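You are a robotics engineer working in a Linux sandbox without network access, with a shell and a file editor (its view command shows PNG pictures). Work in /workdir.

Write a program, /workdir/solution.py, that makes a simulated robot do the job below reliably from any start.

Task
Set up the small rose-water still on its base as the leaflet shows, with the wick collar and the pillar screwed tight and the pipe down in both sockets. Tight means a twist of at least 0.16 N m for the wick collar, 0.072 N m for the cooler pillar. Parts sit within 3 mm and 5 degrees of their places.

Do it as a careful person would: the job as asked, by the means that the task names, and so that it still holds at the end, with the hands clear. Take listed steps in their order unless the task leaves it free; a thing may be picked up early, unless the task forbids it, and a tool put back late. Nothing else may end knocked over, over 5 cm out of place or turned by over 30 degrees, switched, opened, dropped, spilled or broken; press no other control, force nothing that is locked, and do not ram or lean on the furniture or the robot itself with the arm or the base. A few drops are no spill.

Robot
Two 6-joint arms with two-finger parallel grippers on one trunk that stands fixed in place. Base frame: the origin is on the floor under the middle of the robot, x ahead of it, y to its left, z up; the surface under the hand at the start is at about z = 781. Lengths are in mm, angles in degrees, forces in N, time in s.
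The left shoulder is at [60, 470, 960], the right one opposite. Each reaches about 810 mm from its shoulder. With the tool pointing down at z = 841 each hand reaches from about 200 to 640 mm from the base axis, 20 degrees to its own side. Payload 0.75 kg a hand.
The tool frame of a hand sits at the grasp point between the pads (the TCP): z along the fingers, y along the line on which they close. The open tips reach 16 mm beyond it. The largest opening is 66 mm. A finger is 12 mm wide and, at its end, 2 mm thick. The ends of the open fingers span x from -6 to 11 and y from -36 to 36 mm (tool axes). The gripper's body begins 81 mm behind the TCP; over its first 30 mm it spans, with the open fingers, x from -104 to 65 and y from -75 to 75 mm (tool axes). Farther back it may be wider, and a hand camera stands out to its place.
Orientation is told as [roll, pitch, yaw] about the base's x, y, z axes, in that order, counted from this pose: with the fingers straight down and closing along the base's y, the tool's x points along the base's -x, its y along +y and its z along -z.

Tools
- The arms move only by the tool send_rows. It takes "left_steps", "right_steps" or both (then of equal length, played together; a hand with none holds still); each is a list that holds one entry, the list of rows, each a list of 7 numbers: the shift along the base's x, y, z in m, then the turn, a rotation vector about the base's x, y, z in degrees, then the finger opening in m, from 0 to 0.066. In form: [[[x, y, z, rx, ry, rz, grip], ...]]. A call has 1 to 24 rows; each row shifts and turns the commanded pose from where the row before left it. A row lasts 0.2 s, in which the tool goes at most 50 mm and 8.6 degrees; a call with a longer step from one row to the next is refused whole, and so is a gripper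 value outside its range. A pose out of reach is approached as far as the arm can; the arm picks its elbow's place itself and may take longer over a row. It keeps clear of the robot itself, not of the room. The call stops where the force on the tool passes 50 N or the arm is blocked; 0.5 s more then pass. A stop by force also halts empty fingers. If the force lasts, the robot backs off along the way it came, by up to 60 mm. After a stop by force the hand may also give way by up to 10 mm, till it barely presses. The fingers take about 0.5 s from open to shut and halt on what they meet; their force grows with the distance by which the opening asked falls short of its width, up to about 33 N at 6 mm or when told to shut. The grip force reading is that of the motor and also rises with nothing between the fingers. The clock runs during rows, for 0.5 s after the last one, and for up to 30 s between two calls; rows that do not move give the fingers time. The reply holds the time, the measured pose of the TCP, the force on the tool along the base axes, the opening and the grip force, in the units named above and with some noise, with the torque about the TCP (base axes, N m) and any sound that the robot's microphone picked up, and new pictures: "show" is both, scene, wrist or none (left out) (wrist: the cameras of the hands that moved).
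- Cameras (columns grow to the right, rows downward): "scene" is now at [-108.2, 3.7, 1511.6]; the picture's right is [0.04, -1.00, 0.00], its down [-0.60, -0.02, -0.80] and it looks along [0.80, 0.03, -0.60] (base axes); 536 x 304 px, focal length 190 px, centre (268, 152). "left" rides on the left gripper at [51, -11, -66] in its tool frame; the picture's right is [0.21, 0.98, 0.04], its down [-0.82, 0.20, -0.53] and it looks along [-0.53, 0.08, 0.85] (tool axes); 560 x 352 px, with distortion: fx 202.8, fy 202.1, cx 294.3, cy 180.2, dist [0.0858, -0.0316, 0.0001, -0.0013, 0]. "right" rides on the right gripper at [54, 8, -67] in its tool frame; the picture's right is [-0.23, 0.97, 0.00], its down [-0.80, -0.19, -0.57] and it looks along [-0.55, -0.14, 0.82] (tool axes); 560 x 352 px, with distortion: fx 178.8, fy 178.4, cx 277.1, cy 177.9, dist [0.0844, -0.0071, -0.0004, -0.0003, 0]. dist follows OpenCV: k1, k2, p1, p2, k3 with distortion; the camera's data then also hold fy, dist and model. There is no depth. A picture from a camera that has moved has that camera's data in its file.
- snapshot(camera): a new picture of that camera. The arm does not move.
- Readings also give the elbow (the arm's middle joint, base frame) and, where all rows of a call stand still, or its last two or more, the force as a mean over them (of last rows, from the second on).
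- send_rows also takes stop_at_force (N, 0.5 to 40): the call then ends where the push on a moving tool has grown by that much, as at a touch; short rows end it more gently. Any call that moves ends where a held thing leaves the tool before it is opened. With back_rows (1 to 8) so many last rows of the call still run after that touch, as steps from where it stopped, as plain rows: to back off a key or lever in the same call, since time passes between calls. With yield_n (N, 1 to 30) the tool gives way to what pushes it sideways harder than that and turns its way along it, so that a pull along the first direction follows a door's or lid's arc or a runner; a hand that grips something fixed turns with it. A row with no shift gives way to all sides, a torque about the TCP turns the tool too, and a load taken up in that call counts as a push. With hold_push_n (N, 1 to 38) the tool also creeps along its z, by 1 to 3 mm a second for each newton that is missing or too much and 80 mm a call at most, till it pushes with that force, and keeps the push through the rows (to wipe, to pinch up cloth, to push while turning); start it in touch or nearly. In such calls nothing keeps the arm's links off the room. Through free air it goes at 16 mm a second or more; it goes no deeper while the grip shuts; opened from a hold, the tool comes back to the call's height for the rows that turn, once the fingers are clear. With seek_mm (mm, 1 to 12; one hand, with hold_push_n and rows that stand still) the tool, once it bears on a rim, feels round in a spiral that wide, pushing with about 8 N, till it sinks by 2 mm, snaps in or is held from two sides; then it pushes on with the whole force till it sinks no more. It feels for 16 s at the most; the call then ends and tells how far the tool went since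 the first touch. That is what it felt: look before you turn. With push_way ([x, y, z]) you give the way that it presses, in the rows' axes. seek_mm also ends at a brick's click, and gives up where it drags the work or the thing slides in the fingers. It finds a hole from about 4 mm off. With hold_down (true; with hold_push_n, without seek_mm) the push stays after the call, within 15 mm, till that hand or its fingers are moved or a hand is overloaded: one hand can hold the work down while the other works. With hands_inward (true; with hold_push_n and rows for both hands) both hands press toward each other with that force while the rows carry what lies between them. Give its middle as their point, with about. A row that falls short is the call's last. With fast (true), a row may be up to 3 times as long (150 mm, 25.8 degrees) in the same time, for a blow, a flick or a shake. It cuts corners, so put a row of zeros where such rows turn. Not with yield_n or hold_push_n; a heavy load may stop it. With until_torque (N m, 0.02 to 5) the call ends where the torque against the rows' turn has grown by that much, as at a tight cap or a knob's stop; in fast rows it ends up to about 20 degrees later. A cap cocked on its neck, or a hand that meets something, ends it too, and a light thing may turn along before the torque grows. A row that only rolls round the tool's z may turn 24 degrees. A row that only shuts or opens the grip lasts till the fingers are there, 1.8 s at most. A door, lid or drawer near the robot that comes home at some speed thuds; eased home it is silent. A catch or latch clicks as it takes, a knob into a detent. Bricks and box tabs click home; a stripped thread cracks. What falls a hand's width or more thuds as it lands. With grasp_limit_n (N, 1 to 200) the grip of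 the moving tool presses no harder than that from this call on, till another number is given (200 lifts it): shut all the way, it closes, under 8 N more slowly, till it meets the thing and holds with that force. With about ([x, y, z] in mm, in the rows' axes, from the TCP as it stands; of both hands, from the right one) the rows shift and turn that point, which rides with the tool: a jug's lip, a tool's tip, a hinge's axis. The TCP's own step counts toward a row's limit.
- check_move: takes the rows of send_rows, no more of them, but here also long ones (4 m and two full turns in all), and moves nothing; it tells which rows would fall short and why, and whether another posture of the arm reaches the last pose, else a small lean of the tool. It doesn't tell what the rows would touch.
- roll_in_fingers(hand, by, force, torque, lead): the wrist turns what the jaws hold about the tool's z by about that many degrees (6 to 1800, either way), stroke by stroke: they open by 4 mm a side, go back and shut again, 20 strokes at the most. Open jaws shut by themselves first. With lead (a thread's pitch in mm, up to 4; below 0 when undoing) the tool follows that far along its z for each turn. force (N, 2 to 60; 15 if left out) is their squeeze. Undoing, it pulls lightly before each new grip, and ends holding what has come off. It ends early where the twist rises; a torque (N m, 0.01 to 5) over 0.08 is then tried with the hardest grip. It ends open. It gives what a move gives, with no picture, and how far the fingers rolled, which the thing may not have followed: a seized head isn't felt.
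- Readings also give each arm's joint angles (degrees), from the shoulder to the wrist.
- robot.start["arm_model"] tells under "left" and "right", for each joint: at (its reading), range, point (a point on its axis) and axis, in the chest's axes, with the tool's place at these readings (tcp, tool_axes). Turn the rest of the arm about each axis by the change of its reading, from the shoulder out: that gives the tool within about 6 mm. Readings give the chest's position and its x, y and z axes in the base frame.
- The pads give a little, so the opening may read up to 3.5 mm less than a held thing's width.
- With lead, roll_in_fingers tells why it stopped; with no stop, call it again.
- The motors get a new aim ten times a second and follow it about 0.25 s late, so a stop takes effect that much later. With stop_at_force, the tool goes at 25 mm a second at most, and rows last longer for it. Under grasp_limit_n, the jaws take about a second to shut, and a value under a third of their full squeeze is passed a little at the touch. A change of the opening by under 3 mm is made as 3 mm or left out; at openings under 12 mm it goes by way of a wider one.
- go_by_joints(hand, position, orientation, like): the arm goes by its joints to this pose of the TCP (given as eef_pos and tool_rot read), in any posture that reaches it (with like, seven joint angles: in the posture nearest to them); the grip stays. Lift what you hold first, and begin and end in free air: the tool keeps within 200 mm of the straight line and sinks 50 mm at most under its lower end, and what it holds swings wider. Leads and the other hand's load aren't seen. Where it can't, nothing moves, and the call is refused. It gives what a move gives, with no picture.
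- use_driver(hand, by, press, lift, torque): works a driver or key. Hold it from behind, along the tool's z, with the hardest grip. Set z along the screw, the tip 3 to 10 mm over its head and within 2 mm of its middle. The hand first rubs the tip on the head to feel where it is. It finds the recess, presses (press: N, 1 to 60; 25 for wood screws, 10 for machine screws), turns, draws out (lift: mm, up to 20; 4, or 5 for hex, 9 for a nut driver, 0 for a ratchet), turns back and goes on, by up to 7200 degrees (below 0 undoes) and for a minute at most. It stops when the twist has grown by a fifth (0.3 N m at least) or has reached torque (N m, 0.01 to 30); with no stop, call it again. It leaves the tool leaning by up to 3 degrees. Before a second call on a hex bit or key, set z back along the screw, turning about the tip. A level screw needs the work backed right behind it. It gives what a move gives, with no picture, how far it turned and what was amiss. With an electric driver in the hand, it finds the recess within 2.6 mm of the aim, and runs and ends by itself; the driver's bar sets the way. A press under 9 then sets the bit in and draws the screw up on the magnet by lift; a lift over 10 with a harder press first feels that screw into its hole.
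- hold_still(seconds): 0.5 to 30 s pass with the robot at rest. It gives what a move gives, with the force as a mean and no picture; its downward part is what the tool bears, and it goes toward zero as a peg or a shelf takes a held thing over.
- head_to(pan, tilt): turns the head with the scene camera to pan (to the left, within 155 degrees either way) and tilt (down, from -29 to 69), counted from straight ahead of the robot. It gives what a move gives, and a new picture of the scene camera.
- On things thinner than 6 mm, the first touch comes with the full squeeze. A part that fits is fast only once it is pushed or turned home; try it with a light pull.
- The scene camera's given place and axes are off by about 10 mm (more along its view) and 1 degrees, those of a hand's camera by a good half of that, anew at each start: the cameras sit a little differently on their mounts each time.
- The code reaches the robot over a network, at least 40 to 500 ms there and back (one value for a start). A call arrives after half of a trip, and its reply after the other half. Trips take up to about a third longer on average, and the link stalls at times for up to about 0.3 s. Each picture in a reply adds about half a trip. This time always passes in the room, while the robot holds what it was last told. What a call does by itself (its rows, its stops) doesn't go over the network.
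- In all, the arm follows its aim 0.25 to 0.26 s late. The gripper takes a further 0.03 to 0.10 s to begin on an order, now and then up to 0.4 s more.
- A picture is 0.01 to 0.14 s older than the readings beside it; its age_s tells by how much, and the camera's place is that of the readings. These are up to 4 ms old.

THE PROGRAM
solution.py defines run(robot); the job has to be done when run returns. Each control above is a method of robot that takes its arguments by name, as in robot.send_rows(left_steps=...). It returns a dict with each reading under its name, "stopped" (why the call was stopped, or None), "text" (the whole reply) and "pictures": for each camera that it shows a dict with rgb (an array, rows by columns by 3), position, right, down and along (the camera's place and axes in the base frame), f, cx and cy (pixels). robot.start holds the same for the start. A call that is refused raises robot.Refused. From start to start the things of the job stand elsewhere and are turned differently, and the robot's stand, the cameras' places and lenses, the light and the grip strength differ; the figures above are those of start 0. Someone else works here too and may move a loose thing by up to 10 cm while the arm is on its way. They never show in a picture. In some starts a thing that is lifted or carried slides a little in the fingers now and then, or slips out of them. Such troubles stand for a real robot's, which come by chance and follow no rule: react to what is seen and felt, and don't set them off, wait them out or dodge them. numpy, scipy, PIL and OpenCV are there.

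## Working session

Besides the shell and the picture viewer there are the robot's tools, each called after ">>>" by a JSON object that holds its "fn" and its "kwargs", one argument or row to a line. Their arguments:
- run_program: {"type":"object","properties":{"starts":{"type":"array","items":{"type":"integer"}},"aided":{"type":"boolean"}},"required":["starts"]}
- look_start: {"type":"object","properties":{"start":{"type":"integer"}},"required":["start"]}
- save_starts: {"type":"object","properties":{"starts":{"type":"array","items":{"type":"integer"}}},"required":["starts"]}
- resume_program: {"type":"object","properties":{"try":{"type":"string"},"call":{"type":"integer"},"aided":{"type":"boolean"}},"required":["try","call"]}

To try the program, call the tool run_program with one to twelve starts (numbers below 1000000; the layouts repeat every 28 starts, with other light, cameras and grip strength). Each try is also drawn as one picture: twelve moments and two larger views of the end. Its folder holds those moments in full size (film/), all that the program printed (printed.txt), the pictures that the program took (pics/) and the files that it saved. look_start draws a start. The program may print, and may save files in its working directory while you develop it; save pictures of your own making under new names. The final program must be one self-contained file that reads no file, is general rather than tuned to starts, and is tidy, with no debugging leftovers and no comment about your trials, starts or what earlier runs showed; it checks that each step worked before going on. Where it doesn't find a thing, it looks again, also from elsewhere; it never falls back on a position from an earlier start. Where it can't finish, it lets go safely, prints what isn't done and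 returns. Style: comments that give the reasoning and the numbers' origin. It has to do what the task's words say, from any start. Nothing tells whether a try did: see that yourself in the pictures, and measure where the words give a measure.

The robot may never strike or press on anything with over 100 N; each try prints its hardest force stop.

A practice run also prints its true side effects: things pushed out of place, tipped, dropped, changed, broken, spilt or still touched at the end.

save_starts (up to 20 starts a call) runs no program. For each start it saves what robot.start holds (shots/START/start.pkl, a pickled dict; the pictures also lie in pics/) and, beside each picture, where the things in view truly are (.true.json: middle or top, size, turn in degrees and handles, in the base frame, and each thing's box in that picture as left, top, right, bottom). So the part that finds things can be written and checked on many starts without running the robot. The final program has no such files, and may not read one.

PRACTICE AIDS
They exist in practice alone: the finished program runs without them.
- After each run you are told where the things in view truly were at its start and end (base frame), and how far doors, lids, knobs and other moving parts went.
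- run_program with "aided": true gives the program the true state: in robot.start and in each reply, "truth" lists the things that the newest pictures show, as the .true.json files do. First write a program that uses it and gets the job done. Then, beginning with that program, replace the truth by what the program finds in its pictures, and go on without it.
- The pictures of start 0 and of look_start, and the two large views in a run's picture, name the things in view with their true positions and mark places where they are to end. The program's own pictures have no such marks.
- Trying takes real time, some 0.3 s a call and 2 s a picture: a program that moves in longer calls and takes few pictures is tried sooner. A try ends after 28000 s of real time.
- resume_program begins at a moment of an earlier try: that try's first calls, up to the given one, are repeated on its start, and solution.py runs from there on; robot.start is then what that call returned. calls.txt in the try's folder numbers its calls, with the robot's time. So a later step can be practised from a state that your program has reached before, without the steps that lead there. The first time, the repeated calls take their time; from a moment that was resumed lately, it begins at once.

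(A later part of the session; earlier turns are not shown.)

```bash
cd /workdir; cat src/c_camera.py src/d_shapes.py
```

```text
# ======================================================================================
# Pictures, and the calibration of both arms from them
# ======================================================================================

FINGER_HULLS = [
    np.array([[x, y, z] for x, ys, z in [(7.5, (-1, 3.5), 17), (16, (-1, 25), -30), (20, (-1, 25), -50)]
              for x in (-x, x) for y in ys]),
    np.array([[x, y, z] for x, ys, z in [(15, (0, 25), -22), (18, (0, 45), -32), (22, (0, 45), -90)]
              for x in (-x, x) for y in ys])]


class View:
    """One picture with its lens and the best known pose of its camera."""

    def __init__(self, name, reply):
        picture = reply["pictures"][name]
        self.name, self.rgb = name, np.asarray(picture["rgb"], np.uint8)
        self.focal = np.array([picture["f"], picture.get("fy", picture["f"])])
        self.centre = np.array([picture["cx"], picture["cy"]]) - 0.5    # to pixel indices
        self.dist = np.array(picture.get("dist", np.zeros(5)), float)
        u, _, v = np.linalg.svd(np.array([picture["right"], picture["down"], picture["along"]]).T)
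        self.frame = pose(picture["position"], u @ v)
        if name in HANDS:
            self.q, self.gap = read_joints(name, reply), reply[name + "_finger_gap"]
            self.tool = forward(name, self.q)[2]
            self.bracket = inverse(self.tool) @ self.frame

    def placed(self, errors):
        """Poses of the tool and its camera on an arm with these errors."""
        tool = true_tool(self.name, errors, self.q)
        return tool, tool @ moved(self.bracket, errors[6:9]) @ pose(rot=turn(errors[9:12]))

    @property
    def eye(self):
        return self.frame[:3, 3]

    def lens(self, local):
        """Pixels of points in the camera's own frame; the lens law is cut off beyond the corners."""
        depth = np.maximum(local[..., 2], 1e-2)
        x, y = local[..., 0] / depth, local[..., 1] / depth
        k1, k2, p1, p2, k3 = self.dist
        r2 = x * x + y * y
        inside = r2 < 3.6
        r2 = np.minimum(r2, 3.6)
        gain = 1 + r2 * (k1 + r2 * (k2 + r2 * k3)) + inside * 2 * (p1 * y + p2 * x)
        return np.stack([x * gain + p2 * r2, y * gain + p1 * r2], -1) * self.focal + self.centre

    def pixels(self, points):
        return self.lens((points - self.eye) @ self.frame[:3, :3])

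    def cover(self, hulls):
        """Mask of the pixels that these convex bodies hide."""
        mask = np.zeros(self.rgb.shape[:2], np.uint8)
        for hull in hulls:
            # Points between the corners stand in for corners that lie behind the lens.
            share = np.linspace(0, 1, 12)[:, None, None, None]
            local = ((hull * share + hull[:, None] * (1 - share)).reshape(-1, 3) - self.eye) @ self.frame[:3, :3]
            local = local[local[:, 2] > 0.3 * norm(local)]
            if len(local) > 2:
                cv2.fillConvexPoly(mask, cv2.convexHull(np.rint(self.lens(local)).astype(np.int32)), 1)
        return mask

    @cached_property
    def free(self):
        return 1 - cv2.dilate(self.cover(self.fingers()), np.ones((3, 3)), borderType=cv2.BORDER_CONSTANT, borderValue=1)

    def sees(self, points):
        ahead = unit(points - self.eye) @ self.frame[:3, 2] > 0.5
        return ahead & (look_up(self.free, self.pixels(points)) > 0)

    @cached_property
    def edges(self):
        pixels, normals, strength = picture_edges(self.rgb)
        return cKDTree(edge_code(pixels, normals)), strength

    @cached_property
    def evidence(self):
        return edge_evidence(self.rgb)

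    def fingers(self):
        if self.name not in HANDS:
            return []
        return [transform(self.tool, (hull + [0, self.gap / 2, 0]) * [1, side, 1])
                for hull in FINGER_HULLS for side in (-1, 1)]


def look_up(picture, pixels):
    columns, rows = np.moveaxis(np.clip(pixels + 0.5, 0, np.array(picture.shape[1::-1]) - 1).astype(int), -1, 0)
    return picture[rows, columns]


def landmarks(view):
    """Rays and SIFT descriptors, taken in a stereographic projection, which keeps small shapes
    true even in the corners of these wide lenses."""
    def ray(u, v):
        return unit(np.stack([2 * u, 2 * v, 1 - u * u - v * v], -1))

    zoom, half = 2.8 * view.focal[0], np.array([0.58, 0.42])
    grid = np.meshgrid(*(np.arange(-h, h, 1 / zoom) for h in half))
    source = view.lens(ray(*grid)).astype(np.float32)
    grey = cv2.remap(cv2.cvtColor(view.rgb, cv2.COLOR_RGB2GRAY), source, None, cv2.INTER_CUBIC,
                     borderMode=cv2.BORDER_REPLICATE)
    free = cv2.erode(cv2.remap(1 - view.cover(view.fingers()), source, None, cv2.INTER_NEAREST), np.ones((7, 7)))
    points, looks = cv2.SIFT_create(1800, contrastThreshold=0.015,
                                    enable_precise_upscale=True).detectAndCompute(grey, free)
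    return ray(*(cv2.KeyPoint_convert(points) / zoom - half).T), np.sqrt(looks / looks.sum(1, keepdims=True))


def match_landmarks(view_a, marks_a, view_b, marks_b):
    """Index pairs of the landmarks that two views share."""
    none = np.zeros((0, 2), int)
    likeness = marks_a[1] @ marks_b[1].T
    a, b = ((marks[0] @ view.frame[:3, :3].T).astype(np.float32)
            for view, marks in ((view_a, marks_a), (view_b, marks_b)))
    baseline = (view_b.eye - view_a.eye).astype(np.float32)
    # Even poses that are 6 degrees off rule out most pairs.
    likeness *= np.abs(np.cross(unit(baseline), a) @ b.T) < 0.15 + 30 / max(norm(baseline), 1)
    i, j = np.arange(len(a)), likeness.argmax(1)
    best = likeness[i, j]
    mutual = likeness.max(0)[j] == best
    likeness[i, j] = 0
    good = mutual & (best > 0.9) & (1 - best < 0.62 * (1 - likeness.max(1)))
    i, j = i[good], j[good]
    if len(i) < 16:
        return none
    flat_a, flat_b = (rays[:, :2] / rays[:, 2:] for rays in (marks_a[0][i], marks_b[0][j]))
    essential, fits = cv2.findEssentialMat(flat_a, flat_b, np.eye(3), cv2.USAC_ACCURATE, 0.999, 0.005)
    if essential is None or fits.sum() < 14:
        return none
    read_turn = view_a.frame[:3, :3].T @ view_b.frame[:3, :3]
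    if min(norm(turn_vector(rot @ read_turn)) for rot in cv2.decomposeEssentialMat(essential[:3])[:2]) > 20:
        return none
    return np.c_[i, j][fits[:, 0] > 0]


def landmark_tracks(views):
    """For every sighting of a landmark seen three times or more: its view, its number, its ray."""
    marks = [landmarks(view) for view in views]
    first = np.cumsum([0] + [len(rays) for rays, _ in marks])
    links = np.vstack([match_landmarks(views[a], marks[a], views[b], marks[b]) + first[[a, b]]
                       for a in range(len(views)) for b in range(a)])
    graph = sparse.coo_matrix((np.ones(len(links)), links.T), (first[-1], first[-1]))
    label = connected_components(graph, directed=False)[1]
    keep = np.bincount(label)[label] >= 3
    return (np.repeat(np.arange(len(views)), np.diff(first))[keep],
            np.unique(label[keep], return_inverse=True)[1], np.vstack([rays for rays, _ in marks])[keep])


def sum_by(index, values, count):
    total = np.zeros((count,) + values.shape[1:])
    np.add.at(total, index, values)
    return total


def calibrate(views):
    """Bundle adjustment of the room's landmarks with the arms' errors as the unknowns.
    Corrects the views, and returns the errors by hand and how many sightings each hand's fit bears out."""
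    seen_in, number, rays = landmark_tracks(views)
    n_views, n_marks, n_terms = len(views), number.max() + 1, len(ERROR_SPREAD)
    read = np.array([view.frame for view in views])
    # Each view has a little play of its own; the head camera has all the play that the robot's data state.
    spread = np.concatenate([ERROR_SPREAD] * 2 + [[.2] * 3 + [.02] * 3 if view.name in HANDS else [12] * 3 + [1] * 3
                                                  for view in views])
    terms = {hand: slice(k * n_terms, (k + 1) * n_terms) for k, hand in enumerate(HANDS)}

    def cameras(x):
        frames = np.array([view.placed(x[terms[view.name]])[1] if view.name in HANDS else frame
                           for view, frame in zip(views, read)])
        play = x[2 * n_terms:].reshape(-1, 6)
        return pose(frames[:, :3, 3] + play[:, :3], turn(play[:, 3:]) @ frames[:, :3, :3])

    # First guess of a landmark: where its rays pass closest, or 700 mm off if they run alongside.
    sight = np.einsum("nij,nj->ni", read[seen_in, :3, :3], rays)
    across = np.eye(3) - 0.995 * sight[:, :, None] * sight[:, None]
    marks = np.linalg.solve(sum_by(number, across, n_marks),
                            sum_by(number, across @ (read[seen_in, :3, 3] + 700 * sight)[..., None], n_marks))[..., 0]
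    x = np.zeros(len(spread))
    rows, columns = np.broadcast_arrays(seen_in[:, None, None] * 6 + np.arange(6)[:, None],
                                        number[:, None, None] * 3 + np.arange(3))
    for step in range(36):
        frames = cameras(x)
        if step % 12 == 0:
            chain = np.hstack([np.array([difference(cameras(x + 0.01 * nudge), frames).ravel() / 0.01
                                         for nudge in np.eye(len(x))[:2 * n_terms]]).T, np.eye(6 * n_views)])
        offset = marks[number] - frames[seen_in, :3, 3]
        distance, way = norm(offset)[:, None, None], unit(offset)
        sight = np.einsum("nij,nj->ni", frames[seen_in, :3, :3], rays)
        miss = (way - sight)[..., None]
        # False matches fade out as the tolerance narrows from 5 degrees to a third of a pixel.
        weight = 1 / (max(0.0015, 0.08 * 0.8 ** step) ** 2 + (miss ** 2).sum(1, keepdims=True))
        by_mark = (np.eye(3) - way[:, :, None] * way[:, None]) / distance
        by_view = np.concatenate([-by_mark, np.radians(np.cross(sight[:, None], np.eye(3)))], 1)
        mark_inverse = np.linalg.inv(sum_by(number, weight * by_mark @ by_mark + 10 * np.eye(3) / distance ** 2,
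                                            n_marks))
        mark_inverse = sparse.bsr_matrix((mark_inverse, np.arange(n_marks), np.arange(n_marks + 1))).tocsr()
        mark_pull = sum_by(number, weight * by_mark @ miss, n_marks).ravel()
        coupling = sparse.csr_matrix(((weight * by_view @ by_mark).ravel(), (rows.ravel(), columns.ravel())),
                                     (6 * n_views, 3 * n_marks))
        relay = coupling @ mark_inverse
        normal = (sparse.block_diag(sum_by(seen_in, weight * by_view @ by_view.transpose(0, 2, 1), n_views))
                  - relay @ coupling.T).toarray()
        pull = sum_by(seen_in, weight * by_view @ miss, n_views).ravel() - relay @ mark_pull
        change = -np.linalg.solve(chain.T @ normal @ chain + np.diag(spread ** -2.0), chain.T @ pull + x / spread ** 2)
        x += change
        marks -= (mark_inverse @ (mark_pull + coupling.T @ (chain @ change))).reshape(-1, 3)
    for view, frame in zip(views, cameras(x)):
        view.frame = frame
        if view.name in HANDS:
            view.tool = view.placed(x[terms[view.name]])[0]
    agreeing = np.bincount(seen_in[norm(miss[..., 0]) < 0.004], minlength=n_views)
    return ({hand: x[terms[hand]] for hand in HANDS},
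            {hand: [count for count, view in zip(agreeing, views) if view.name == hand] for hand in HANDS})
# ======================================================================================
# The shapes of the parts
# ======================================================================================

def lathe(profile, frame=np.eye(4), sides=32):
    """Rings of points round the z axis of a frame. The profile lists (radius, height) from the foot up the
    outside and down the inside; a name in it gives the material from the point before it on."""
    rings, materials, material = [], [], None
    for entry in profile:
        if isinstance(entry, str):
            material = entry
        else:
            rings.append(about(2, (np.arange(sides) + 0.5) * 360 / sides) @ [entry[0], 0, entry[1]])
            materials.append(material)
    return transform(frame, np.array(rings)), materials[1:]


def block(material, low, high):
    size = np.subtract(high, low)
    frame = pose(np.add(low, high) / 2, np.diag(size * [0.5 ** 0.5, 0.5 ** 0.5, 0.5]))
    return lathe([material, (0, -1), (1, -1), (1, 1), (0, 1)], frame, 4)


def bent_tube(material, radius, half_span, height, bend, ends):
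    """An arch in the x-z plane, with its two legs ending at these heights."""
    frames = [pose([side * (half_span - bend), 0, height - bend], about(1, angle + 45 * side + 45)) @ pose([-bend, 0, 0])
              for side in (-1, 1) for angle in range(0, 91, 18)]
    frames = [pose([-half_span, 0, ends[0]])] + frames + [pose([half_span, 0, ends[1]], about(1, 180))]
    return np.vstack([lathe([(radius, 0)], frame, 16)[0] for frame in frames]), [material] * (len(frames) - 1)


class Shape:
    """Triangles, points on the faces, and points on the edges between faces, with the normals on both sides."""

    def __init__(self, *pieces):
        triangles, edges, skin = [], [], []
        for rings, materials in pieces:
            paint = np.array([list(COLOURS).index(material) for material in materials])[:, None, None]
            ahead = np.roll(rings, -1, 1)
            corners = rings[:-1], ahead[:-1], ahead[1:], rings[1:]
            normal = unit(np.cross(corners[2] - corners[0], corners[3] - corners[1]))
            face = np.concatenate([normal, np.broadcast_to(paint, normal[..., :1].shape)], -1)
            padded = np.concatenate([face[:1] * [1, 1, 1, -1], face, face[-1:] * [1, 1, 1, -1]])
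            edges += [np.concatenate([rings, ahead, padded[:-1], padded[1:]], -1).reshape(-1, 14),
                      np.concatenate([rings[:-1], rings[1:], np.roll(face, 1, 1), face], -1).reshape(-1, 14)]
            triangles += [np.stack([corners[0], corners[k], corners[k + 1]], -2).reshape(-1, 3, 3) for k in (1, 2)]
            for a, b, c, d, values in zip(*(x.reshape(-1, 3) for x in corners), face.reshape(-1, 4)):
                u, v = (x.reshape(-1, 1) for x in np.meshgrid(spaced(norm(b + c - a - d) / 2, 3), spaced(norm(d - a), 3)))
                skin.append(np.c_[(a + u * (b - a)) * (1 - v) + (d + u * (c - d)) * v, np.tile(values, (len(u), 1))])
        self.triangles, skin = np.vstack(triangles), np.vstack(skin)
        self.skin, self.skin_normal, self.paint = skin[:, :3], skin[:, 3:6], skin[:, 6].astype(int)
        edges = np.vstack(edges)
        edges = edges[norm(edges[:, 3:6] - edges[:, :3]) > 0.05]
        shares = [spaced(length, 2.5) for length in norm(edges[:, 3:6] - edges[:, :3])]
        counts = np.array([len(share) for share in shares])
        edges = np.repeat(edges, counts, 0)
        self.edge = edges[:, :3] + np.concatenate(shares)[:, None] * (edges[:, 3:6] - edges[:, :3])
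        self.edge_step = (edges[:, 3:6] - edges[:, :3]) / np.repeat(counts, counts)[:, None]
        self.sides = edges[:, 6:9], edges[:, 10:13]
        self.sharp = (angle_between(*self.sides) > 38) | (edges[:, 9] != edges[:, 13])
        self.middle = (self.edge.min(0) + self.edge.max(0)) / 2
        self.radius = norm(self.edge - self.middle).max()

    def outline(self, eye):
        """The edge points that show from an eye, unless something hides them, and the step from each to the next."""
        first, second = (((eye - self.edge) * normal).sum(1) > 0 for normal in self.sides)
        shows = (first != second) | (first & self.sharp)
        return self.edge[shows], self.edge_step[shows]


def spaced(length, step):
    count = int(length / step) + 1
    return (np.arange(count) + 0.5) / count


COLOURS = dict.fromkeys(["none", "copper", "brass", "steel", "iron", "walnut", "pine", "glass", "white", "petal", "leather", "label", "dark"])

# Sizes are measured from close pictures of the kit. A kit as a whole may be some percent larger or smaller.
BASE_TOP = 20.0
BURNER_WELL, BOTTLE_WELL, STUD = (-72.3, 0.0), (91.3, 0.0), (91.3, 56.2)
EYE = np.array([0.0, 56.2, 27.3])      # the lower mouth of the drum's eye
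PIPE_HALF_SPAN, PIPE_HEIGHT, PIPE_STEP = 81.8, 74.0, 26.0
SHAPES = {
    "base": Shape(
        block("walnut", (-159, -81.5, 4), (159, 81.5, BASE_TOP)),
        block("label", (-2, -70, BASE_TOP), (80, -52.4, BASE_TOP + 0.4)),
        lathe(["brass", (54.1, 0), (54.1, 8.2), (52, 8.2), (50.1, 5), (50.1, 0)], pose([*BURNER_WELL, BASE_TOP])),
        lathe(["white", (29.1, 0.7), (26.3, 0.7)], pose([*BURNER_WELL, BASE_TOP])),
        lathe(["white", (24.3, 0.7), (21.3, 0.7)], pose([*BOTTLE_WELL, BASE_TOP])),
        lathe(["brass", (2.7, 0), (2.7, 12.6), (0, 12.6)], pose([*STUD, BASE_TOP]), 12)),
    "burner": Shape(lathe(["brass", (0, 0), (25, 0), (25, 22.2), (22.8, 24.8), (9.9, 25.7), (9.9, 35), (7.5, 35),
                           (7.5, 27), (0, 27)])),
    "collar": Shape(lathe(["steel", (0, 11), (10, 11), (10, 0), (14.3, 0), (14.3, 13), (3.9, 15.2), (3.9, 20.7),
                           (2.8, 20.7), "white", (2.8, 25.5), (0, 25.5)])),
    "ring": Shape(lathe(["iron", (45, 0), (48.7, 0), (48.7, 68.3), (45, 68.3), (45, 0)])),
    "pot": Shape(lathe(["copper", (0, 0), (42.6, 0), (42.6, 7.6), (49.9, 7.6), (53.7, 21.7), (55.5, 33.2), "brass",
                        (55.5, 34.6), "copper", (50, 47), (43.5, 57), (31, 64.6), (28.2, 67.2), (28.2, 84.6),
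                        (25.4, 84.6), "steel", (24.6, 67), "dark", (21.2, 67), (0, 20)])),
    "basket": Shape(lathe(["steel", (0, 0), (18.1, 0), (20.7, 3.4), (20.7, 29), (23.7, 29), (23.7, 31.9), (20.2, 31.9),
                           "petal", (19, 28.5), (2.3, 26.4), "steel", (2.3, 46), (5.6, 46), (5.6, 58.8), (0, 58.8)])),
    "head": Shape(lathe(["copper", (0, 0), (22.7, 0), (22.7, 9.6), (29.8, 9.6), (29.8, 11.6), (25, 11.6), (34.3, 23.1),
                         (37.6, 31), (37.5, 35), (35, 40), (22.7, 52.3), (10.7, 63.6), "brass", (10.7, 80.8),
                         (7.7, 80.8), (5.5, 77.4), "dark", (5.5, 62), (0, 62)])),
    "pillar": Shape(lathe(["brass", (0, 0), (8.3, 0), (8.3, 8.1), "walnut", (8.3, 123.5), "brass", (8.3, 131),
                           "walnut", (4.6, 131), (4.6, 158.5), (2.7, 161.7), (0, 161.7)], sides=20)),
    "bottle": Shape(lathe(["glass", (0, 0), (20, 0), (20, 16.8), "white", (20, 36.7), "glass", (20, 44.7), (16.2, 52.6),
                           (9.8, 59.5), (9.8, 66), (11.2, 74.5), (7.8, 74.5), (7.8, 59.5)])),
    "funnel": Shape(lathe(["brass", (3.4, 0), (4.2, 0), (5.9, 5.9), (5.9, 15.6), (9.7, 15.6), (20.7, 30.4), (20.7, 39.7),
                           (20.2, 39.7), (20.2, 30.6), (5.3, 17), "dark", (3.4, 0)])),
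    "drum": Shape(
        lathe(["brass", (0, 0), (3.5, 0), (3.5, 13.3), "copper", (28, 13.3), (28, 18.3), "brass", (28, 20.1), "copper",
               (28, 61.7), "brass", (28, 63.5), "copper", (28, 69), (10.7, 71.5), "brass", (10.7, 86.8), (7.6, 86.8),
               (5.5, 83.7), "dark", (5.5, 68), (0, 68)]),
        lathe(["brass", (4.9, 0), (9.4, 0), (9.4, 27), (4.9, 27), "dark", (4.9, 0)], pose(EYE), 20),
        block("brass", (-2, 28, 32), (2, 47, 50))),
    "pipe": Shape(
        bent_tube("copper", 4.7, PIPE_HALF_SPAN, PIPE_HEIGHT, 22, (PIPE_STEP, 0)),
        lathe(["leather", (4.7, -24.3), (8.7, -24.3), (8.7, 24.3), (4.7, 24.3)], pose([0, 0, PIPE_HEIGHT], about(1, 90)), 20)),
}
```

```bash
cd /workdir; cat src/e_fit.py src/f_room.py
```

```text
# ======================================================================================
# Fitting shapes to the edges in pictures
# ======================================================================================

class Thing:
    def __init__(self, name, frame, scale=1.0):
        self.name, self.shape, self.scale = name, SHAPES[name], scale
        self.carrier, self.local = None, frame

    @property
    def frame(self):
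        return self.carrier.frame @ self.local if self.carrier else self.local

    @frame.setter
    def frame(self, frame):
        self.local = inverse(self.carrier.frame) @ frame if self.carrier else frame

    def ride_on(self, carrier):
        """From now on this thing goes where the carrier goes."""
        frame, self.carrier = self.frame, carrier
        self.frame = frame

    def goes_with(self, other):
        return self is other or bool(self.carrier and self.carrier.goes_with(other))

    def at(self, points):
        frame = self.frame
        return (self.scale * np.asarray(points, float)) @ frame[:3, :3].T + frame[:3, 3]

    @property
    def middle(self):
        return self.at(self.shape.middle)


def edge_code(pixels, normals):
    """Place and direction of edge points in one vector; 15 degrees weigh as much as a pixel and a half."""
    return np.c_[pixels, 3 * (normals[:, 0] ** 2 - normals[:, 1] ** 2), 6 * normals[:, 0] * normals[:, 1]]


def picture_edges(rgb):
    """Ridges of the colour gradient, to a fraction of a pixel: places, normals and strengths."""
    smooth = cv2.GaussianBlur(rgb.astype(np.float32), None, 0.6)
    gx, gy = (cv2.Scharr(smooth, -1, *order, scale=1 / 32) for order in ((1, 0), (0, 1)))
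    xx, xy, yy = ((a * b).mean(2) for a, b in ((gx, gx), (gx, gy), (gy, gy)))
    strength = np.sqrt((xx + yy) / 2 + np.hypot((xx - yy) / 2, xy))
    rows, columns = np.nonzero(strength > 3)
    angle = np.arctan2(2 * xy, xx - yy)[rows, columns] / 2
    normals, pixels = np.c_[np.cos(angle), np.sin(angle)], np.c_[columns, rows]
    before, here, after = (ndimage.map_coordinates(strength.T, (pixels + k * normals).T, order=1) for k in (-1, 0, 1))
    ridge = (here > before) & (here >= after)
    offset = (after - before)[ridge] / (4 * here - 2 * before - 2 * after)[ridge]
    return pixels[ridge] + offset[:, None] * normals[ridge], normals[ridge], here[ridge]


DIRECTIONS = 12


def direction_bin(normals):
    return np.rint(heading(normals) * DIRECTIONS / 180).astype(int) % DIRECTIONS


def edge_evidence(rgb):
    """For each direction and pixel, how much nearer an edge of that direction is than chance has it there."""
    pixels, normals, strength = picture_edges(rgb)
    columns, rows = np.clip(np.rint(pixels), 0, np.array(rgb.shape[1::-1]) - 1).astype(int).T
    evidence = np.zeros((DIRECTIONS,) + rgb.shape[:2], np.float32)
    for k, layer in enumerate(evidence):
        off = wrap(2 * (heading(normals) - k * 180 / DIRECTIONS)) / 2
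        layer[rows, columns] = np.minimum(strength / 10, 1) * np.exp(-(off / 20) ** 4)
        layer[:] = cv2.GaussianBlur(cv2.dilate(layer, np.ones((3, 3))), None, 0.6)
        layer -= cv2.blur(layer, (21, 21))
    return evidence.astype(np.float16)


def hidden(eye, points, triangles):
    """Which points lie behind any of these triangles."""
    a, b, c = (triangles - eye).transpose(1, 0, 2)
    planes = np.stack([np.cross(b, c), np.cross(c, a), np.cross(a, b)])
    volume = (a * planes[0]).sum(1)
    planes = (planes[:, volume < -1e-3] / volume[volume < -1e-3, None]).astype(np.float32)
    # A point is drawn a little toward the eye, so that its own faces do not hide it.
    shares = planes @ (points - eye - 2.5 * unit(points - eye)).T.astype(np.float32)
    return ((shares.min(0) >= 0) & (shares.sum(0) > 1)).any(0)


def visible_outline(thing, view, others=()):
    """The thing's edge points in sight (in its own frame), their normals in the picture, and their weights."""
    local, step = thing.shape.outline(transform(inverse(thing.frame), view.eye[None])[0] / thing.scale)
    keep = view.sees(thing.at(local))
    local, step = local[keep], step[keep]
    for other in (thing, *others):
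        away = norm(other.middle - view.eye), norm(thing.middle - view.eye)
        if np.radians(angle_between(other.middle - view.eye, thing.middle - view.eye)) < 1.3 * (
                other.shape.radius / away[0] + thing.shape.radius / away[1]):
            keep = ~hidden(view.eye, thing.at(local), other.at(other.shape.triangles))
            local, step = local[keep], step[keep]
    along = view.pixels(thing.at(local + step / 2)) - view.pixels(thing.at(local - step / 2))
    return local, unit(along)[:, ::-1] * [1, -1], np.minimum(norm(along), 3)


def fit(thing, views, spread, others=(), pivot=None, axes=np.eye(3), tolerance=3.0):
    """Draw the thing's outline onto the nearest edges of the pictures. `spread` is how far its shift (3),
    its turn about the pivot (3) and its size (in percent) may be off. Returns the share of the outline that
    the pictures bear out, and the outline's length in pixels."""
    pivot = thing.shape.middle if pivot is None else pivot
    axes = block_diag(axes, axes, 1)
    stiffness = axes * np.maximum(spread, 1e-3) ** -2.0 @ axes.T
    total, matched, length = np.zeros(7), 0, 0
    for step in range(12):
        if step % 6 == 0:
            outlines = [(view, *visible_outline(thing, view, others)) for view in views]
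        width = max(0.6, tolerance * 0.75 ** step)
        normal, pull, matched, length = stiffness, -stiffness @ total, 0, 0
        for view, local, across, weight in outlines:
            points = thing.at(local)
            pixels = view.pixels(points)
            tree, strength = view.edges
            distance, index = tree.query(edge_code(pixels, across))
            slope = ((view.pixels(points + 0.1 * np.eye(3)[:, None]) - pixels) * across).sum(-1).T / 0.1
            lever = points - thing.at(pivot)
            slope = np.c_[slope, np.radians(np.cross(lever, slope)), (lever * slope).sum(1) / 100]
            trust = weight * np.minimum(strength[index] / 10, 1) / (1 + (distance / width / 1.5) ** 2) ** 2
            # Neighbouring pixels share their errors, so about ten count as one measurement.
            weighted = slope.T * trust / (10 * width ** 2)
            normal = normal + weighted @ slope
            pull = pull + weighted @ ((tree.data[index, :2] - pixels) * across).sum(1)
            matched += weight @ ((distance < 1.6) * np.minimum(strength[index] / 6, 1))
            length += weight.sum()
        change = np.linalg.solve(normal, pull)
        total += change
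        place, rot = thing.at(pivot) + change[:3], turn(change[3:6]) @ thing.frame[:3, :3]
        thing.scale *= 1 + change[6] / 100
        thing.frame = pose(place - rot @ pivot * thing.scale, rot)
    return matched / max(length, 1), length


def evidence_at(thing, views, shifts, others=(), count=120):
    """For each shift of the thing, the evidence for its outline, summed over the views, and the outline's length."""
    total, length = np.zeros(len(shifts)), np.zeros(len(shifts))
    for view in views:
        if not view.sees(thing.middle + shifts[::7]).any():
            continue
        local, across, weight = visible_outline(thing, view, others)
        if len(local) < 10:
            continue
        some = np.searchsorted(np.cumsum(weight), spaced(count - 1, 1) * weight.sum())
        pixels = view.pixels((thing.at(local[some]) + shifts[:, None]).astype(np.float32))
        columns, rows = np.moveaxis(np.clip(pixels + 0.5, 0, np.array(view.free.shape[::-1]) - 1).astype(int), -1, 0)
        free = view.free[rows, columns]
        total += (view.evidence[direction_bin(across[some]), rows, columns] * free).mean(1, np.float32) * weight.sum()
        length += free.mean(1) * weight.sum()
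    return total, length


def square(reach, step):
    line = np.arange(-reach, reach + step / 2, step)
    return np.stack(np.meshgrid(line, line, [0.0]), -1).reshape(-1, 3)
# ======================================================================================
# Room for the arms
# ======================================================================================

def ball_row(first, last, count):
    return np.linspace(first, last, count)


# The hand as balls (x, y, z, radius) in its tool frame: the fingers' rail, the small camera, the large
# one with its mount, and the wrist motor; then one finger by its edges, with y counted from its pad.
HAND_BALLS = np.vstack([ball_row((x, -62, -90, 20), (x, 62, -90, 20), 6) for x in (-20, 10)]
                       + [ball_row((52, 0, -80, 21), (35, 0, -105, 25), 2),
                          ball_row((-90, 0, -119, 37), (-50, 0, -125, 30), 2),
                          ball_row((0, 0, -125, 42), (0, 0, -200, 45), 3)])
FINGER_BALLS = np.vstack([ball_row((2.5 + 2.5 * side, 1, 15, 1), (2 + 24 * side, y, -56, 5), 11)
                          for side in (-1, 1) for y in (10, 27)])
JOINT_LIMITS = np.array([[-70, -60, 20, -165, 15, -170], [110, 67, 165, 165, 122, 170]])


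def within_limits(q):
    return ((q > JOINT_LIMITS[0]) & (q < JOINT_LIMITS[1])).all(-1)


def tool_balls(gap):
    return np.vstack([HAND_BALLS] + [(FINGER_BALLS + [0, gap / 2, 0, 0]) * [1, side, 1, 1] for side in (-1, 1)])


def arm_balls(arm, q, balls):
    """Centres and radii of the forearm's balls and of these balls that ride on the tool."""
    elbow, wrist, _ = forward(arm.hand, q + arm.errors[:6])
    forearm = np.stack(np.linspace(elbow, wrist, 7), -2)
    return (np.concatenate([forearm, transform(true_tool(arm.hand, arm.errors, q), balls[:, :3])], -2),
            np.r_[np.full(7, 42.0), balls[:, 3]])


def ball_gap(first, second):
    """The least distance between two sets of balls; either may come in batches."""
    a, b = first[0].astype(np.float32), second[0].astype(np.float32)
    gaps = -2 * a @ np.swapaxes(b, -1, -2)
    gaps += (a * a).sum(-1)[..., None] + 1
    gaps += (b * b).sum(-1)[..., None, :]
    return (np.sqrt(gaps, out=gaps) - (first[1][:, None] + second[1]).astype(np.float32)).min((-1, -2))


def load_balls(thing, tool):
    points = transform(inverse(tool), thing.at(thing.shape.skin))
    points = points[np.unique(np.rint(points / 14), axis=0, return_index=True)[1]]
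    return np.c_[points, np.full(len(points), 3.0)]


BOARD = 22.0       # the boards' tops above the table
PARKED = np.array([0.0, -22, 100, 0, 85, 0])


class Room:
    """What an arm has to keep clear of: the table with its boards, the things, the clutter, the other arm."""

    def __init__(self, scene, arm, taken=None, other_at=None):
        self.arm, self.table = arm, scene.table
        self.carried = [thing for thing in scene.things.values() if thing.goes_with(arm.load)]
        things = [thing for thing in scene.things.values() if thing not in self.carried and not thing.goes_with(taken)]
        self.tree = cKDTree(np.vstack([scene.clutter] + [thing.at(thing.shape.skin) for thing in things]),
                            balanced_tree=False, compact_nodes=False)
        self.other = arm_balls(arm.other, arm.other.q if other_at is None else other_at, tool_balls(arm.other.gap))

    def clearance(self, q, balls, enough=25.0):
        centres, radii = arm_balls(self.arm, q, balls)
        # Only fingers and their load come lower than the boards, and only where a thing lies on the bare table.
        gaps = centres[..., 2] - radii - self.table - np.where(radii > 10, BOARD, 0)
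        for group in (radii <= 10, radii > 10):
            near = self.tree.query(centres[..., group, :], distance_upper_bound=radii[group].max() + enough)[0]
            gaps[..., group] = np.minimum(gaps[..., group], near - radii[group])
        return np.minimum(np.minimum(gaps.min(-1), ball_gap((centres, radii), self.other)), enough)

    def route(self, goal):
        """Stations of a free way to a posture: straight if possible, else lifted and drawn in at either end."""
        arm = self.arm
        balls = np.vstack([tool_balls(max(arm.gap, arm.opening))] + [load_balls(thing, arm.tool) for thing in self.carried])
        ends = true_tool(arm.hand, arm.errors, np.array([arm.wanted, goal]))

        def retreats(q, tool):
            inward = unit((shoulder(arm.hand) - tool[:3, 3]) * [1, 1, 0])
            lifted = [arm.joints_for(moved(tool, up * UP + back * inward))
                      for up, back in ((50, 0), (40, 60), (110, 20), (80, 140), (170, 70), (250, 100))]
            return [q] + [q for q in lifted if within_limits(q)] + [np.r_[q[0], PARKED[1:]]]

        def spare(a, b):
            # The margin grows to 25 mm away from the ends, where the arm is fast and strays most.
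            way = np.linspace(a, b, int(np.abs((b - a) * [1, 1, 1, .4, .4, .3]).max() / 1.5) + 2)
            far = norm(true_tool(arm.hand, arm.errors, way)[:, None, :3, 3] - ends[:, :3, 3]).min(1)
            return (self.clearance(way, balls) - np.clip(0.3 * far - 3, -3, 25))[1:-1].min(initial=0)

        outs, ins = retreats(arm.wanted, ends[0]), retreats(goal, ends[1])
        outs, ins = [(q, spare(arm.wanted, q)) for q in outs], [(q, spare(q, goal)) for q in ins]
        ways = sorted(((np.array([arm.wanted, a, b, goal]), min(x, y)) for a, x in outs for b, y in ins),
                      key=lambda way: np.abs(np.diff(way[0], axis=0)).max(1).sum())
        best, most = None, -8.0
        for way, room in ways:
            if room > most and (room := min(room, spare(way[1], way[2]))) > most:
                best, most = way[1:], room
        if best is None:
            raise Failure(f"the {arm.hand} arm has no free way")
        return best
```

```bash
cd /workdir; cat src/g_plan.py src/h_handling.py
```

```text
# ======================================================================================
# Planning holds
# ======================================================================================

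BEARINGS = np.arange(0.0, 360.0, 10.0)
SLACK = 14.0        # how much wider than a part the fingers open round it
HANDOVER = 14.0     # what passing a part to the other hand costs, in the units of strain()


class Grip:
    """A round section of a part that the pads can take: its width, the height down to which the fingertips
    may go, and how far they pass its axis. The frame's z is the section's axis."""

    def __init__(self, width, low, beyond, frame=np.eye(4), aside=0.0, tilts=(0, 70), cost=0.0):
        self.width, self.low, self.beyond, self.frame, self.aside, self.cost = width, low, beyond, frame, aside, cost
        self.tilts = np.outer([1, -1], np.arange(tilts[0], tilts[1] + 1, 5.0)).ravel()

    def tools(self, scale):
        """The tool's poses in the part's frame, for each tilt all the bearings."""
        bearing, tilt = (x.ravel() for x in np.meshgrid(BEARINGS, self.tilts))
        lean = np.radians(np.abs(tilt))
        height = scale * self.low + np.maximum(self.beyond * np.cos(lean) + 3.5 * np.sin(lean), 5)    # tips are 7 wide
        return (pose(scale * self.frame[:3, 3], self.frame[:3, :3] @ about(2, bearing))
                @ pose(np.multiply.outer(height, UP) + [0, scale * self.aside, 0], about(1, -tilt) @ TOOL_DOWN)
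                @ pose(self.beyond * UP - np.where(tilt[:, None] == 0, PAD * UP, PAD)))


UPSIDE_DOWN = pose(rot=about(0, 180))
GRIPS = {
    "burner": [Grip(50, 10.5, 9, tilts=(0, 90)), Grip(50, -15, 9, UPSIDE_DOWN, tilts=(0, 90)), Grip(24, 27.5, 8, cost=5)],
    "collar": [Grip(28.6, 2.5, 8), Grip(28.6, -11, 8, UPSIDE_DOWN)],
    "ring": [Grip(4, low, 10, frame, side * 46.8, (0, 60), cost)
             for side in (-1, 1) for low, frame, cost in ((51, np.eye(4), 0), (57, np.eye(4), 3), (-15, UPSIDE_DOWN, 0))],
    "pot": [Grip(56, 69.5, 10, tilts=(0, 80))],
    "basket": [Grip(11.2, 47, 8), Grip(41.4, -20, 8, UPSIDE_DOWN, tilts=(50, 90), cost=3)],
    "head": [Grip(21.4, 65.5, 10), Grip(45.4, -8.5, 6, UPSIDE_DOWN, cost=5)],
    "pillar": [Grip(16.6, 100, 12, tilts=(0, 90)), Grip(16.6, 60, 12, tilts=(50, 90))],
    "bottle": [Grip(40, 24, 11, tilts=(0, 90)), Grip(21, 61, 9, cost=4), Grip(40, -20, 11, UPSIDE_DOWN)],
    "funnel": [Grip(41.4, 28, 9, tilts=(0, 90)), Grip(11.8, -14, 8, UPSIDE_DOWN, tilts=(0, 80))],
    "drum": [Grip(21.4, 73, 9), Grip(56, 40, 12, tilts=(0, 90), cost=2)],
    "pipe": [Grip(17.4, along - 5, 10, pose([0, 0, PIPE_HEIGHT], about(1, 90)), tilts=(40, 140), cost=abs(along - 3) / 4)
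             for along in (3, -17, 17)],
}
ROUND = set(GRIPS) - {"drum", "pipe"}


def strain(q):
    """How awkward a posture is: a stretched elbow, a straight or twisted wrist and joints near their ends count."""
    over = np.maximum(np.stack([52 - q[..., 2], 35 - q[..., 4], q[..., 4] - 105, q[..., 1] - 55,
                                (np.abs(q[..., 3]) - 25) / 4, (np.abs(q[..., 5]) - 60) / 8], -1), 0)
    return np.where(within_limits(q), (over ** 2).sum(-1) / 60, np.inf)


def stand_off(tool, distance=55.0, rise=0.5):
    return moved(tool, distance * unit(rise * UP - tool[..., :3, 2]))


def swung(tool, pivot, angles, pitch=0.0):
    """The tool's poses as it screws about an upright axis."""
    return pose(pivot + np.multiply.outer(angles, UP) * pitch / 360, about(2, angles)) @ pose(-pivot) @ tool


def tool_costs(room, tools, widths, lift=0.0, rise=0.5):
    """The cost of each pose of a tool that has to open there, draw back, and go straight up by `lift`."""
    q = room.arm.joints_for(np.stack([tools, moved(tools, lift * UP), stand_off(tools, rise=rise)]))
    # The camera sees what is under a thing only from the lower side of a leaning hand.
    costs = strain(q[:2]).mean(0) + np.where(within_limits(q[2]), 8 * np.maximum(tools[:, 2, 0], 0), np.inf)
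    for width in np.unique(widths):
        some = np.nonzero(np.isfinite(costs) & (widths == width))[0]
        if len(some):
            balls = tool_balls(min(width + SLACK, FULL_OPENING))
            body, tips = (room.clearance(q[::2, some], part, 15).min(0)
                          for part in (balls[balls[:, 2] < -10], balls[balls[:, 2] >= -10]))
            costs[some] += np.where((body > 3) & (tips > 0.5), (15 - body) ** 2 / 12 + np.maximum(5 - tips, 0), np.inf)
    return costs


class Holds:
    """All ways to hold one thing, as flat arrays: the tool's pose in its frame, the width, a cost.
    If a hand has the thing already, that hold comes first."""

    def __init__(self, thing, holder=None):
        self.thing = thing
        kinds = [(grip.tools(thing.scale), grip.width * thing.scale, grip.cost) for grip in GRIPS[thing.name]]
        if holder:
            kinds.insert(0, (swung(holder.hold, np.zeros(3), BEARINGS), holder.gap, 0.0))
        skin, costs = cKDTree(thing.scale * thing.shape.skin), []
        for tools, width, cost in kinds:
            # The thing may touch the hand nowhere but at the pads.
            balls = tool_balls(width + 6)
            touch = skin.query(transform(tools, balls[:, :3]), distance_upper_bound=50)[0] < balls[:, 3]
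            costs.append(np.where(touch.any(1), np.inf, cost + 2 * (1 - tools[:, 2, 2] ** 2)))
        if holder:
            costs[0][:] = 0
        self.tools, self.cost = np.vstack([kind[0] for kind in kinds]), np.concatenate(costs)
        self.widths = np.concatenate([np.full(len(tools), width) for tools, width, _ in kinds])

    def costs_at(self, room, frame, lift, any_bearing=False):
        costs = tool_costs(room, frame @ self.tools, self.widths, lift)
        return np.repeat(costs.reshape(-1, len(BEARINGS)).min(1), len(BEARINGS)) if any_bearing else costs

    def hand_balls(self, index):
        """The hand at these holds, with its fingers both shut and open."""
        widths, kind = np.unique(self.widths[index], return_inverse=True)
        balls = np.array([np.vstack([tool_balls(width), tool_balls(width + SLACK)[len(HAND_BALLS):]]) for width in widths])
        return transform(self.tools[index], balls[kind, :, :3]), balls[0, :, 3]

    def chain(self, take, put, rng):
        """The cheapest sequence of (arm, hold) from taking the thing to putting it, with up to two handovers.
        `take` and `put` give each arm's cost for each hold."""
        best, lowest = None, np.inf
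        for count in (1, 2, 3):
            for arm in take:
                arms = [arm, arm.other, arm][:count]
                costs = np.tile(self.cost, (count, 1))
                costs[0] += take[arm]
                costs[-1] += put[arms[-1]] + (count - 1) * HANDOVER
                if costs.min(1).sum() >= lowest or any(arm.load not in (None, self.thing) for arm in arms):
                    continue
                odds = np.exp((costs.min(1, keepdims=True) - costs) / 8)
                tries = np.array([rng.choice(len(row), 150000, p=row / row.sum()) for row in odds])
                apart = angle_between(self.tools[tries[1:], :3, 2], self.tools[tries[:-1], :3, 2])
                totals = np.take_along_axis(costs, tries, 1).sum(0) + np.maximum(120 - apart, 0).sum(0) / 4
                for some in np.split(np.argsort(totals + rng.uniform(0, 4, len(totals)))[:20000], 100):
                    if totals[some].mean() + 5 > lowest:
                        break
                    for first, second in zip(tries[:, some], tries[1:, some]):
                        gap = ball_gap(self.hand_balls(first), self.hand_balls(second))
                        totals[some] += np.where(gap > 4, np.maximum(12 - gap, 0), np.inf)
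                    if totals[some].min() < lowest:
                        best, lowest = list(zip(arms, tries[:, some[totals[some].argmin()]])), totals[some].min()
        if best is None:
            raise Failure(f"no hand can bring the {self.thing.name} to its place")
        dbg(self.thing.name, round(lowest, 1), [(a.hand, round(self.widths[i]), round(angle_between(self.tools[i][:3, 2], -UP))) for a, i in best])
        return best


def meeting_place(scene, giver, given, wanted, width, lean, rng):
    """A frame in the air for a thing, leaning by `lean` at the most, in which the giver's tool can have the pose
    `given` on it and the other arm's all the poses `wanted`. It is low and over the table, in case of a slip."""
    count = 8000
    spots = rng.uniform([scene.front, -130, scene.table + 70], [scene.front + 130, 130, scene.table + 330], (count, 3))
    tilts = np.degrees(np.arccos(rng.uniform(np.cos(np.radians(lean)), 1, count)))
    rots = about(2, rng.uniform(0, 360, count)) @ about(1, tilts) @ about(2, rng.uniform(0, 360, count))
    frames = pose(spots, rots) @ pose(-given[:3, 3])
    pairs = [(giver, given)] + [(giver.other, tool) for tool in wanted]
    costs = (spots[:, 2] - scene.table) / 60 + tilts / 60
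    some = np.argsort(costs + sum(strain(arm.joints_for(frames @ tool)) for arm, tool in pairs))[:400]
    frames, costs = frames[some], costs[some]
    for arm, tool in pairs:
        room = Room(scene, arm, giver.load, PARKED)
        costs += tool_costs(room, frames @ tool, width, rise=0)
        alive = np.isfinite(costs)
        balls = np.vstack([tool_balls(width), load_balls(giver.load, giver.load.frame @ tool)])
        if alive.any():
            costs[alive] += 40 - room.clearance(arm.joints_for(frames[alive] @ tool), balls, 40)
    if not np.isfinite(costs).any():
        raise Failure("the hands can meet nowhere")
    dbg("  meet", costs.min().round(1), spots[some][costs.argmin()].round(), tilts[some][costs.argmin()].round())
    return frames[costs.argmin()]


def best_stroke(costs):
    """For each row of holds the run of bearings that gives the longest clockwise stroke for its strain.
    Returns, by the hold that a stroke starts at, its price and its length."""
    rows, spans = costs.reshape(-1, len(BEARINGS)), np.arange(2, 25)
    worst = np.maximum.accumulate([np.roll(rows, k, 1).ravel() for k in range(spans[-1] + 1)])
    prices = worst[spans] + 150 / spans[:, None]
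    return prices.min(0), BEARINGS[spans[prices.argmin(0)]]
# ======================================================================================
# Handling the parts
# ======================================================================================

class Seat:
    """Where a part belongs in the frame of the part that bears it, and how far it goes down into or over that."""

    def __init__(self, parent, place, depth):
        self.parent, self.place, self.depth = parent, np.array(place, float), depth


SEATS = {
    "burner": Seat("base", (*BURNER_WELL, 12), 8.7),
    "collar": Seat("burner", (0, 0, 26.3), 8.7),
    "ring": Seat("base", (*BURNER_WELL, BASE_TOP), 8.2),
    "pot": Seat("ring", (0, 0, 60.7), 7.6),
    "basket": Seat("pot", (0, 0, 38), 46.6),
    "head": Seat("pot", (0, 0, 75), 9.6),
    "pillar": Seat("base", (*STUD, BASE_TOP), 12.6),
    "bottle": Seat("base", (*BOTTLE_WELL, 12), 8.7),
    "funnel": Seat("bottle", (0, 0, 58.9), 15.6),
    "drum": Seat("base", (*BOTTLE_WELL, 123.7), 31),
    "pipe": Seat("base", (9.5, 0, 193.5), 17),
}


class Scene:
    def __init__(self):
        self.things, self.table, self.front, self.clutter = {}, None, None, np.zeros((0, 3))

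    def others(self, thing):
        return [other for other in self.things.values() if other is not thing]

    def seat(self, name):
        seat = SEATS[name]
        return pose(self.things[seat.parent].at(seat.place), self.things[seat.parent].frame[:3, :3])


class Handler:
    def __init__(self, rig, scene):
        self.rig, self.scene, self.rng = rig, scene, np.random.default_rng(0)

    def travel(self, arm, goal):
        q = arm.joints_for(goal) if goal.ndim == 2 else goal
        if np.abs(q - arm.wanted).max() < 0.1:
            return
        path = arm.sweep(Room(self.scene, arm).route(q), 0.7 if arm.load else 0.9)
        arm.trim *= 0.3
        if not arm.follow(path, free=goal.ndim == 2, rest=1):
            raise Failure(f"the {arm.hand} arm was stopped on its way")

    def refit(self, thing, view, spread=(2, 2, 0)):
        before = thing.frame
        r = fit(thing, [view], [*spread, 0, 0, 0 if thing.name in ROUND and abs(before[2, 2]) > 0.9 else 1.5, 0], self.scene.others(thing))
        dbg("   refit", thing.name, np.round(r, 2), difference(thing.frame, before).round(1))
        return r

    def refit_load(self, arm, view):
        thing, before = arm.load, arm.load.local
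        pinch = transform(arm.hold, (PAD - 8 * UP)[None])[0] / thing.scale
        r = fit(thing, [view], [1.0, 0.4, 1.0, 1, 2.5, 1, 0], self.scene.others(thing), pinch, arm.tool[:3, :3], 4)
        dbg("   inhand", thing.name, np.round(r, 2), difference(thing.local, before).round(1))
        return r

    def reach(self, arm, thing, hold, width, rise=0.5):
        """Put the open fingers round a thing."""
        arm.opening = min(width + SLACK + 6, FULL_OPENING)
        self.travel(arm, stand_off(thing.frame @ hold, rise=rise))
        self.refit(thing, self.rig.snapshot(arm.hand), (2, 2, 1))
        arm.opening = min(width + SLACK, FULL_OPENING)
        arm.glide(stand_off(thing.frame @ hold, 28, rise))
        self.refit(thing, self.rig.snapshot(arm.hand), (2, 2, 1))
        for distance in (16, 8, 3, 0):
            arm.glide(stand_off(thing.frame @ hold, distance, rise), 4)
        dbg("   approach", difference(arm.tool, thing.frame @ hold).round(1))

    def grasp(self, arm, thing, hold, width, rise=0.5):
        self.reach(arm, thing, hold, width, rise)
        arm.grip(0, grasp_limit_n=200)
        thing.ride_on(arm)
        thing.local[1, 3] -= (thing.local @ hold)[1, 3]
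        arm.load = thing
        dbg("   grip", arm.gap, round(width, 1), arm.reading("grip_force"), difference(arm.hold, hold).round(1))

    def release(self, arm, rise=0.5):
        arm.glide(arm.tool, free=False)
        if arm.load and arm.load.carrier is arm:
            arm.load.ride_on(None)
        arm.load = None
        arm.grip(arm.gap + SLACK)
        arm.glide(stand_off(arm.tool, rise=rise), 6, free=False)

    def fetch(self, thing, put):
        """Get the thing into a hand, in a hold for which put(holds, room) gives a low cost."""
        scene, arms = self.scene, self.rig.arms.values()
        holder = next((arm for arm in arms if arm.load is thing), None)
        holds, rooms = Holds(thing, holder), {arm: Room(scene, arm, thing, PARKED if arm.other.load in (None, thing) else None) for arm in arms}
        if holder:
            take = {arm: np.full(len(holds.cost), np.inf) for arm in arms}
            take[holder][0] = 0
        else:
            take = {arm: holds.costs_at(rooms[arm], thing.frame, 30) for arm in arms}
        chain = holds.chain(take, {arm: put(holds, rooms[arm]) for arm in arms}, self.rng)
        arm, index = chain[0]
        self.travel(arm.other, PARKED) if not arm.other.load else None
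        if not holder:
            self.grasp(arm, thing, holds.tools[index], holds.widths[index])
            arm.glide(moved(arm.tool, 40 * UP), 5, free=False)
            self.refit_load(arm, self.rig.snapshot(arm.hand))
        for arm, index in chain[1:]:
            giver, tool, width = arm.other, holds.tools[index], holds.widths[index]
            lean = 180 if thing.name in ("funnel", "pipe", "pillar") or thing.frame[2, 2] < 0.8 else 25
            self.travel(giver, meeting_place(scene, giver, giver.hold, [tool], width, lean, self.rng) @ giver.hold)
            self.refit_load(giver, self.rig.snapshot(giver.hand))
            self.grasp(arm, thing, tool, width, rise=0)
            self.release(giver, rise=0)
            self.travel(giver, PARKED)
            self.refit_load(arm, self.rig.snapshot(arm.hand))
        return arm

    def lower(self, arm, seat, depth):
        """Line the load up just above its seat's mouth and let it down till it stops. Returns its height over the seat."""
        thing = arm.load

        def tool_at(height):
            return seat @ pose(height * UP) @ arm.hold

        def off():
            return (inverse(seat) @ thing.frame)[:3, 3]

        for height in (8, 5, 3.5, 2.5, 2, 1.5, 1):
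            arm.glide(tool_at(min(depth + height, off()[2])), 3)
            dbg("   above", height, (off() - depth * UP).round(1), angle_between(thing.frame[:3, 2], seat[:3, 2]).round(1))
            if off()[2] < depth + 3.5 and norm(off()[:2]) < 0.75:
                break
        aim, unloaded = off()[2], arm.reading("contact_force")[2]
        while off()[2] > 0.6 and off()[2] - aim < (2.5 if arm.reading("contact_force")[2] > max(unloaded, 2) + 4 else 6):
            aim -= np.clip(aim / 3, 2, 3 if aim > depth - 3 else 8)
            arm.glide(tool_at(aim), 2, free=False)
            dbg("   down", round(aim, 1), off().round(1), arm.reading("contact_force"))
        return off()[2]

    def present(self, arm, seat, depth, parent):
        """Bring the load over its seat, and look at both."""
        local = inverse(parent.frame) @ seat
        self.travel(arm, seat @ pose((depth + 45) * UP) @ arm.hold)
        view = self.rig.snapshot(arm.hand)
        self.refit(parent, view)
        seat = parent.frame @ local
        self.refit_load(arm, view)
        arm.glide(seat @ pose((depth + 14) * UP) @ arm.hold, 7)
        view = self.rig.snapshot(arm.hand)
        self.refit(parent, view)
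        self.refit_load(arm, view)
        return parent.frame @ local

    def place(self, name):
        scene, thing, parent = self.scene, self.scene.things[name], self.scene.things[SEATS[name].parent]
        seat, depth = scene.seat(name), SEATS[name].depth * thing.scale
        arm = self.fetch(thing, lambda holds, room: holds.costs_at(room, seat, depth + 30, name in ROUND))
        if name in ROUND:
            seats = swung(seat, seat[:3, 3], np.arange(0.0, 360, 5))
            seat = seats[tool_costs(Room(scene, arm), seats @ arm.hold, arm.gap, depth + 45).argmin()]
        self.lower(arm, self.present(arm, seat, depth, parent), depth)
        return arm

    def twist(self, arm, seat, angle, step=6, **options):
        """Turn the hand clockwise about a seat's axis, following the thread down. Returns how far it got."""
        start = inverse(seat) @ true_tool(arm.hand, arm.errors, arm.wanted)
        angles = np.linspace(0, -angle, int(abs(angle) / step) + 2)[1:]
        path = arm.joints_for(seat @ swung(start, np.zeros(3), angles, 2.0))
        if arm.follow(path, free=False, **options):
            return angle
        return -angles[np.abs(path - arm.q).max(1).argmin()]
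```

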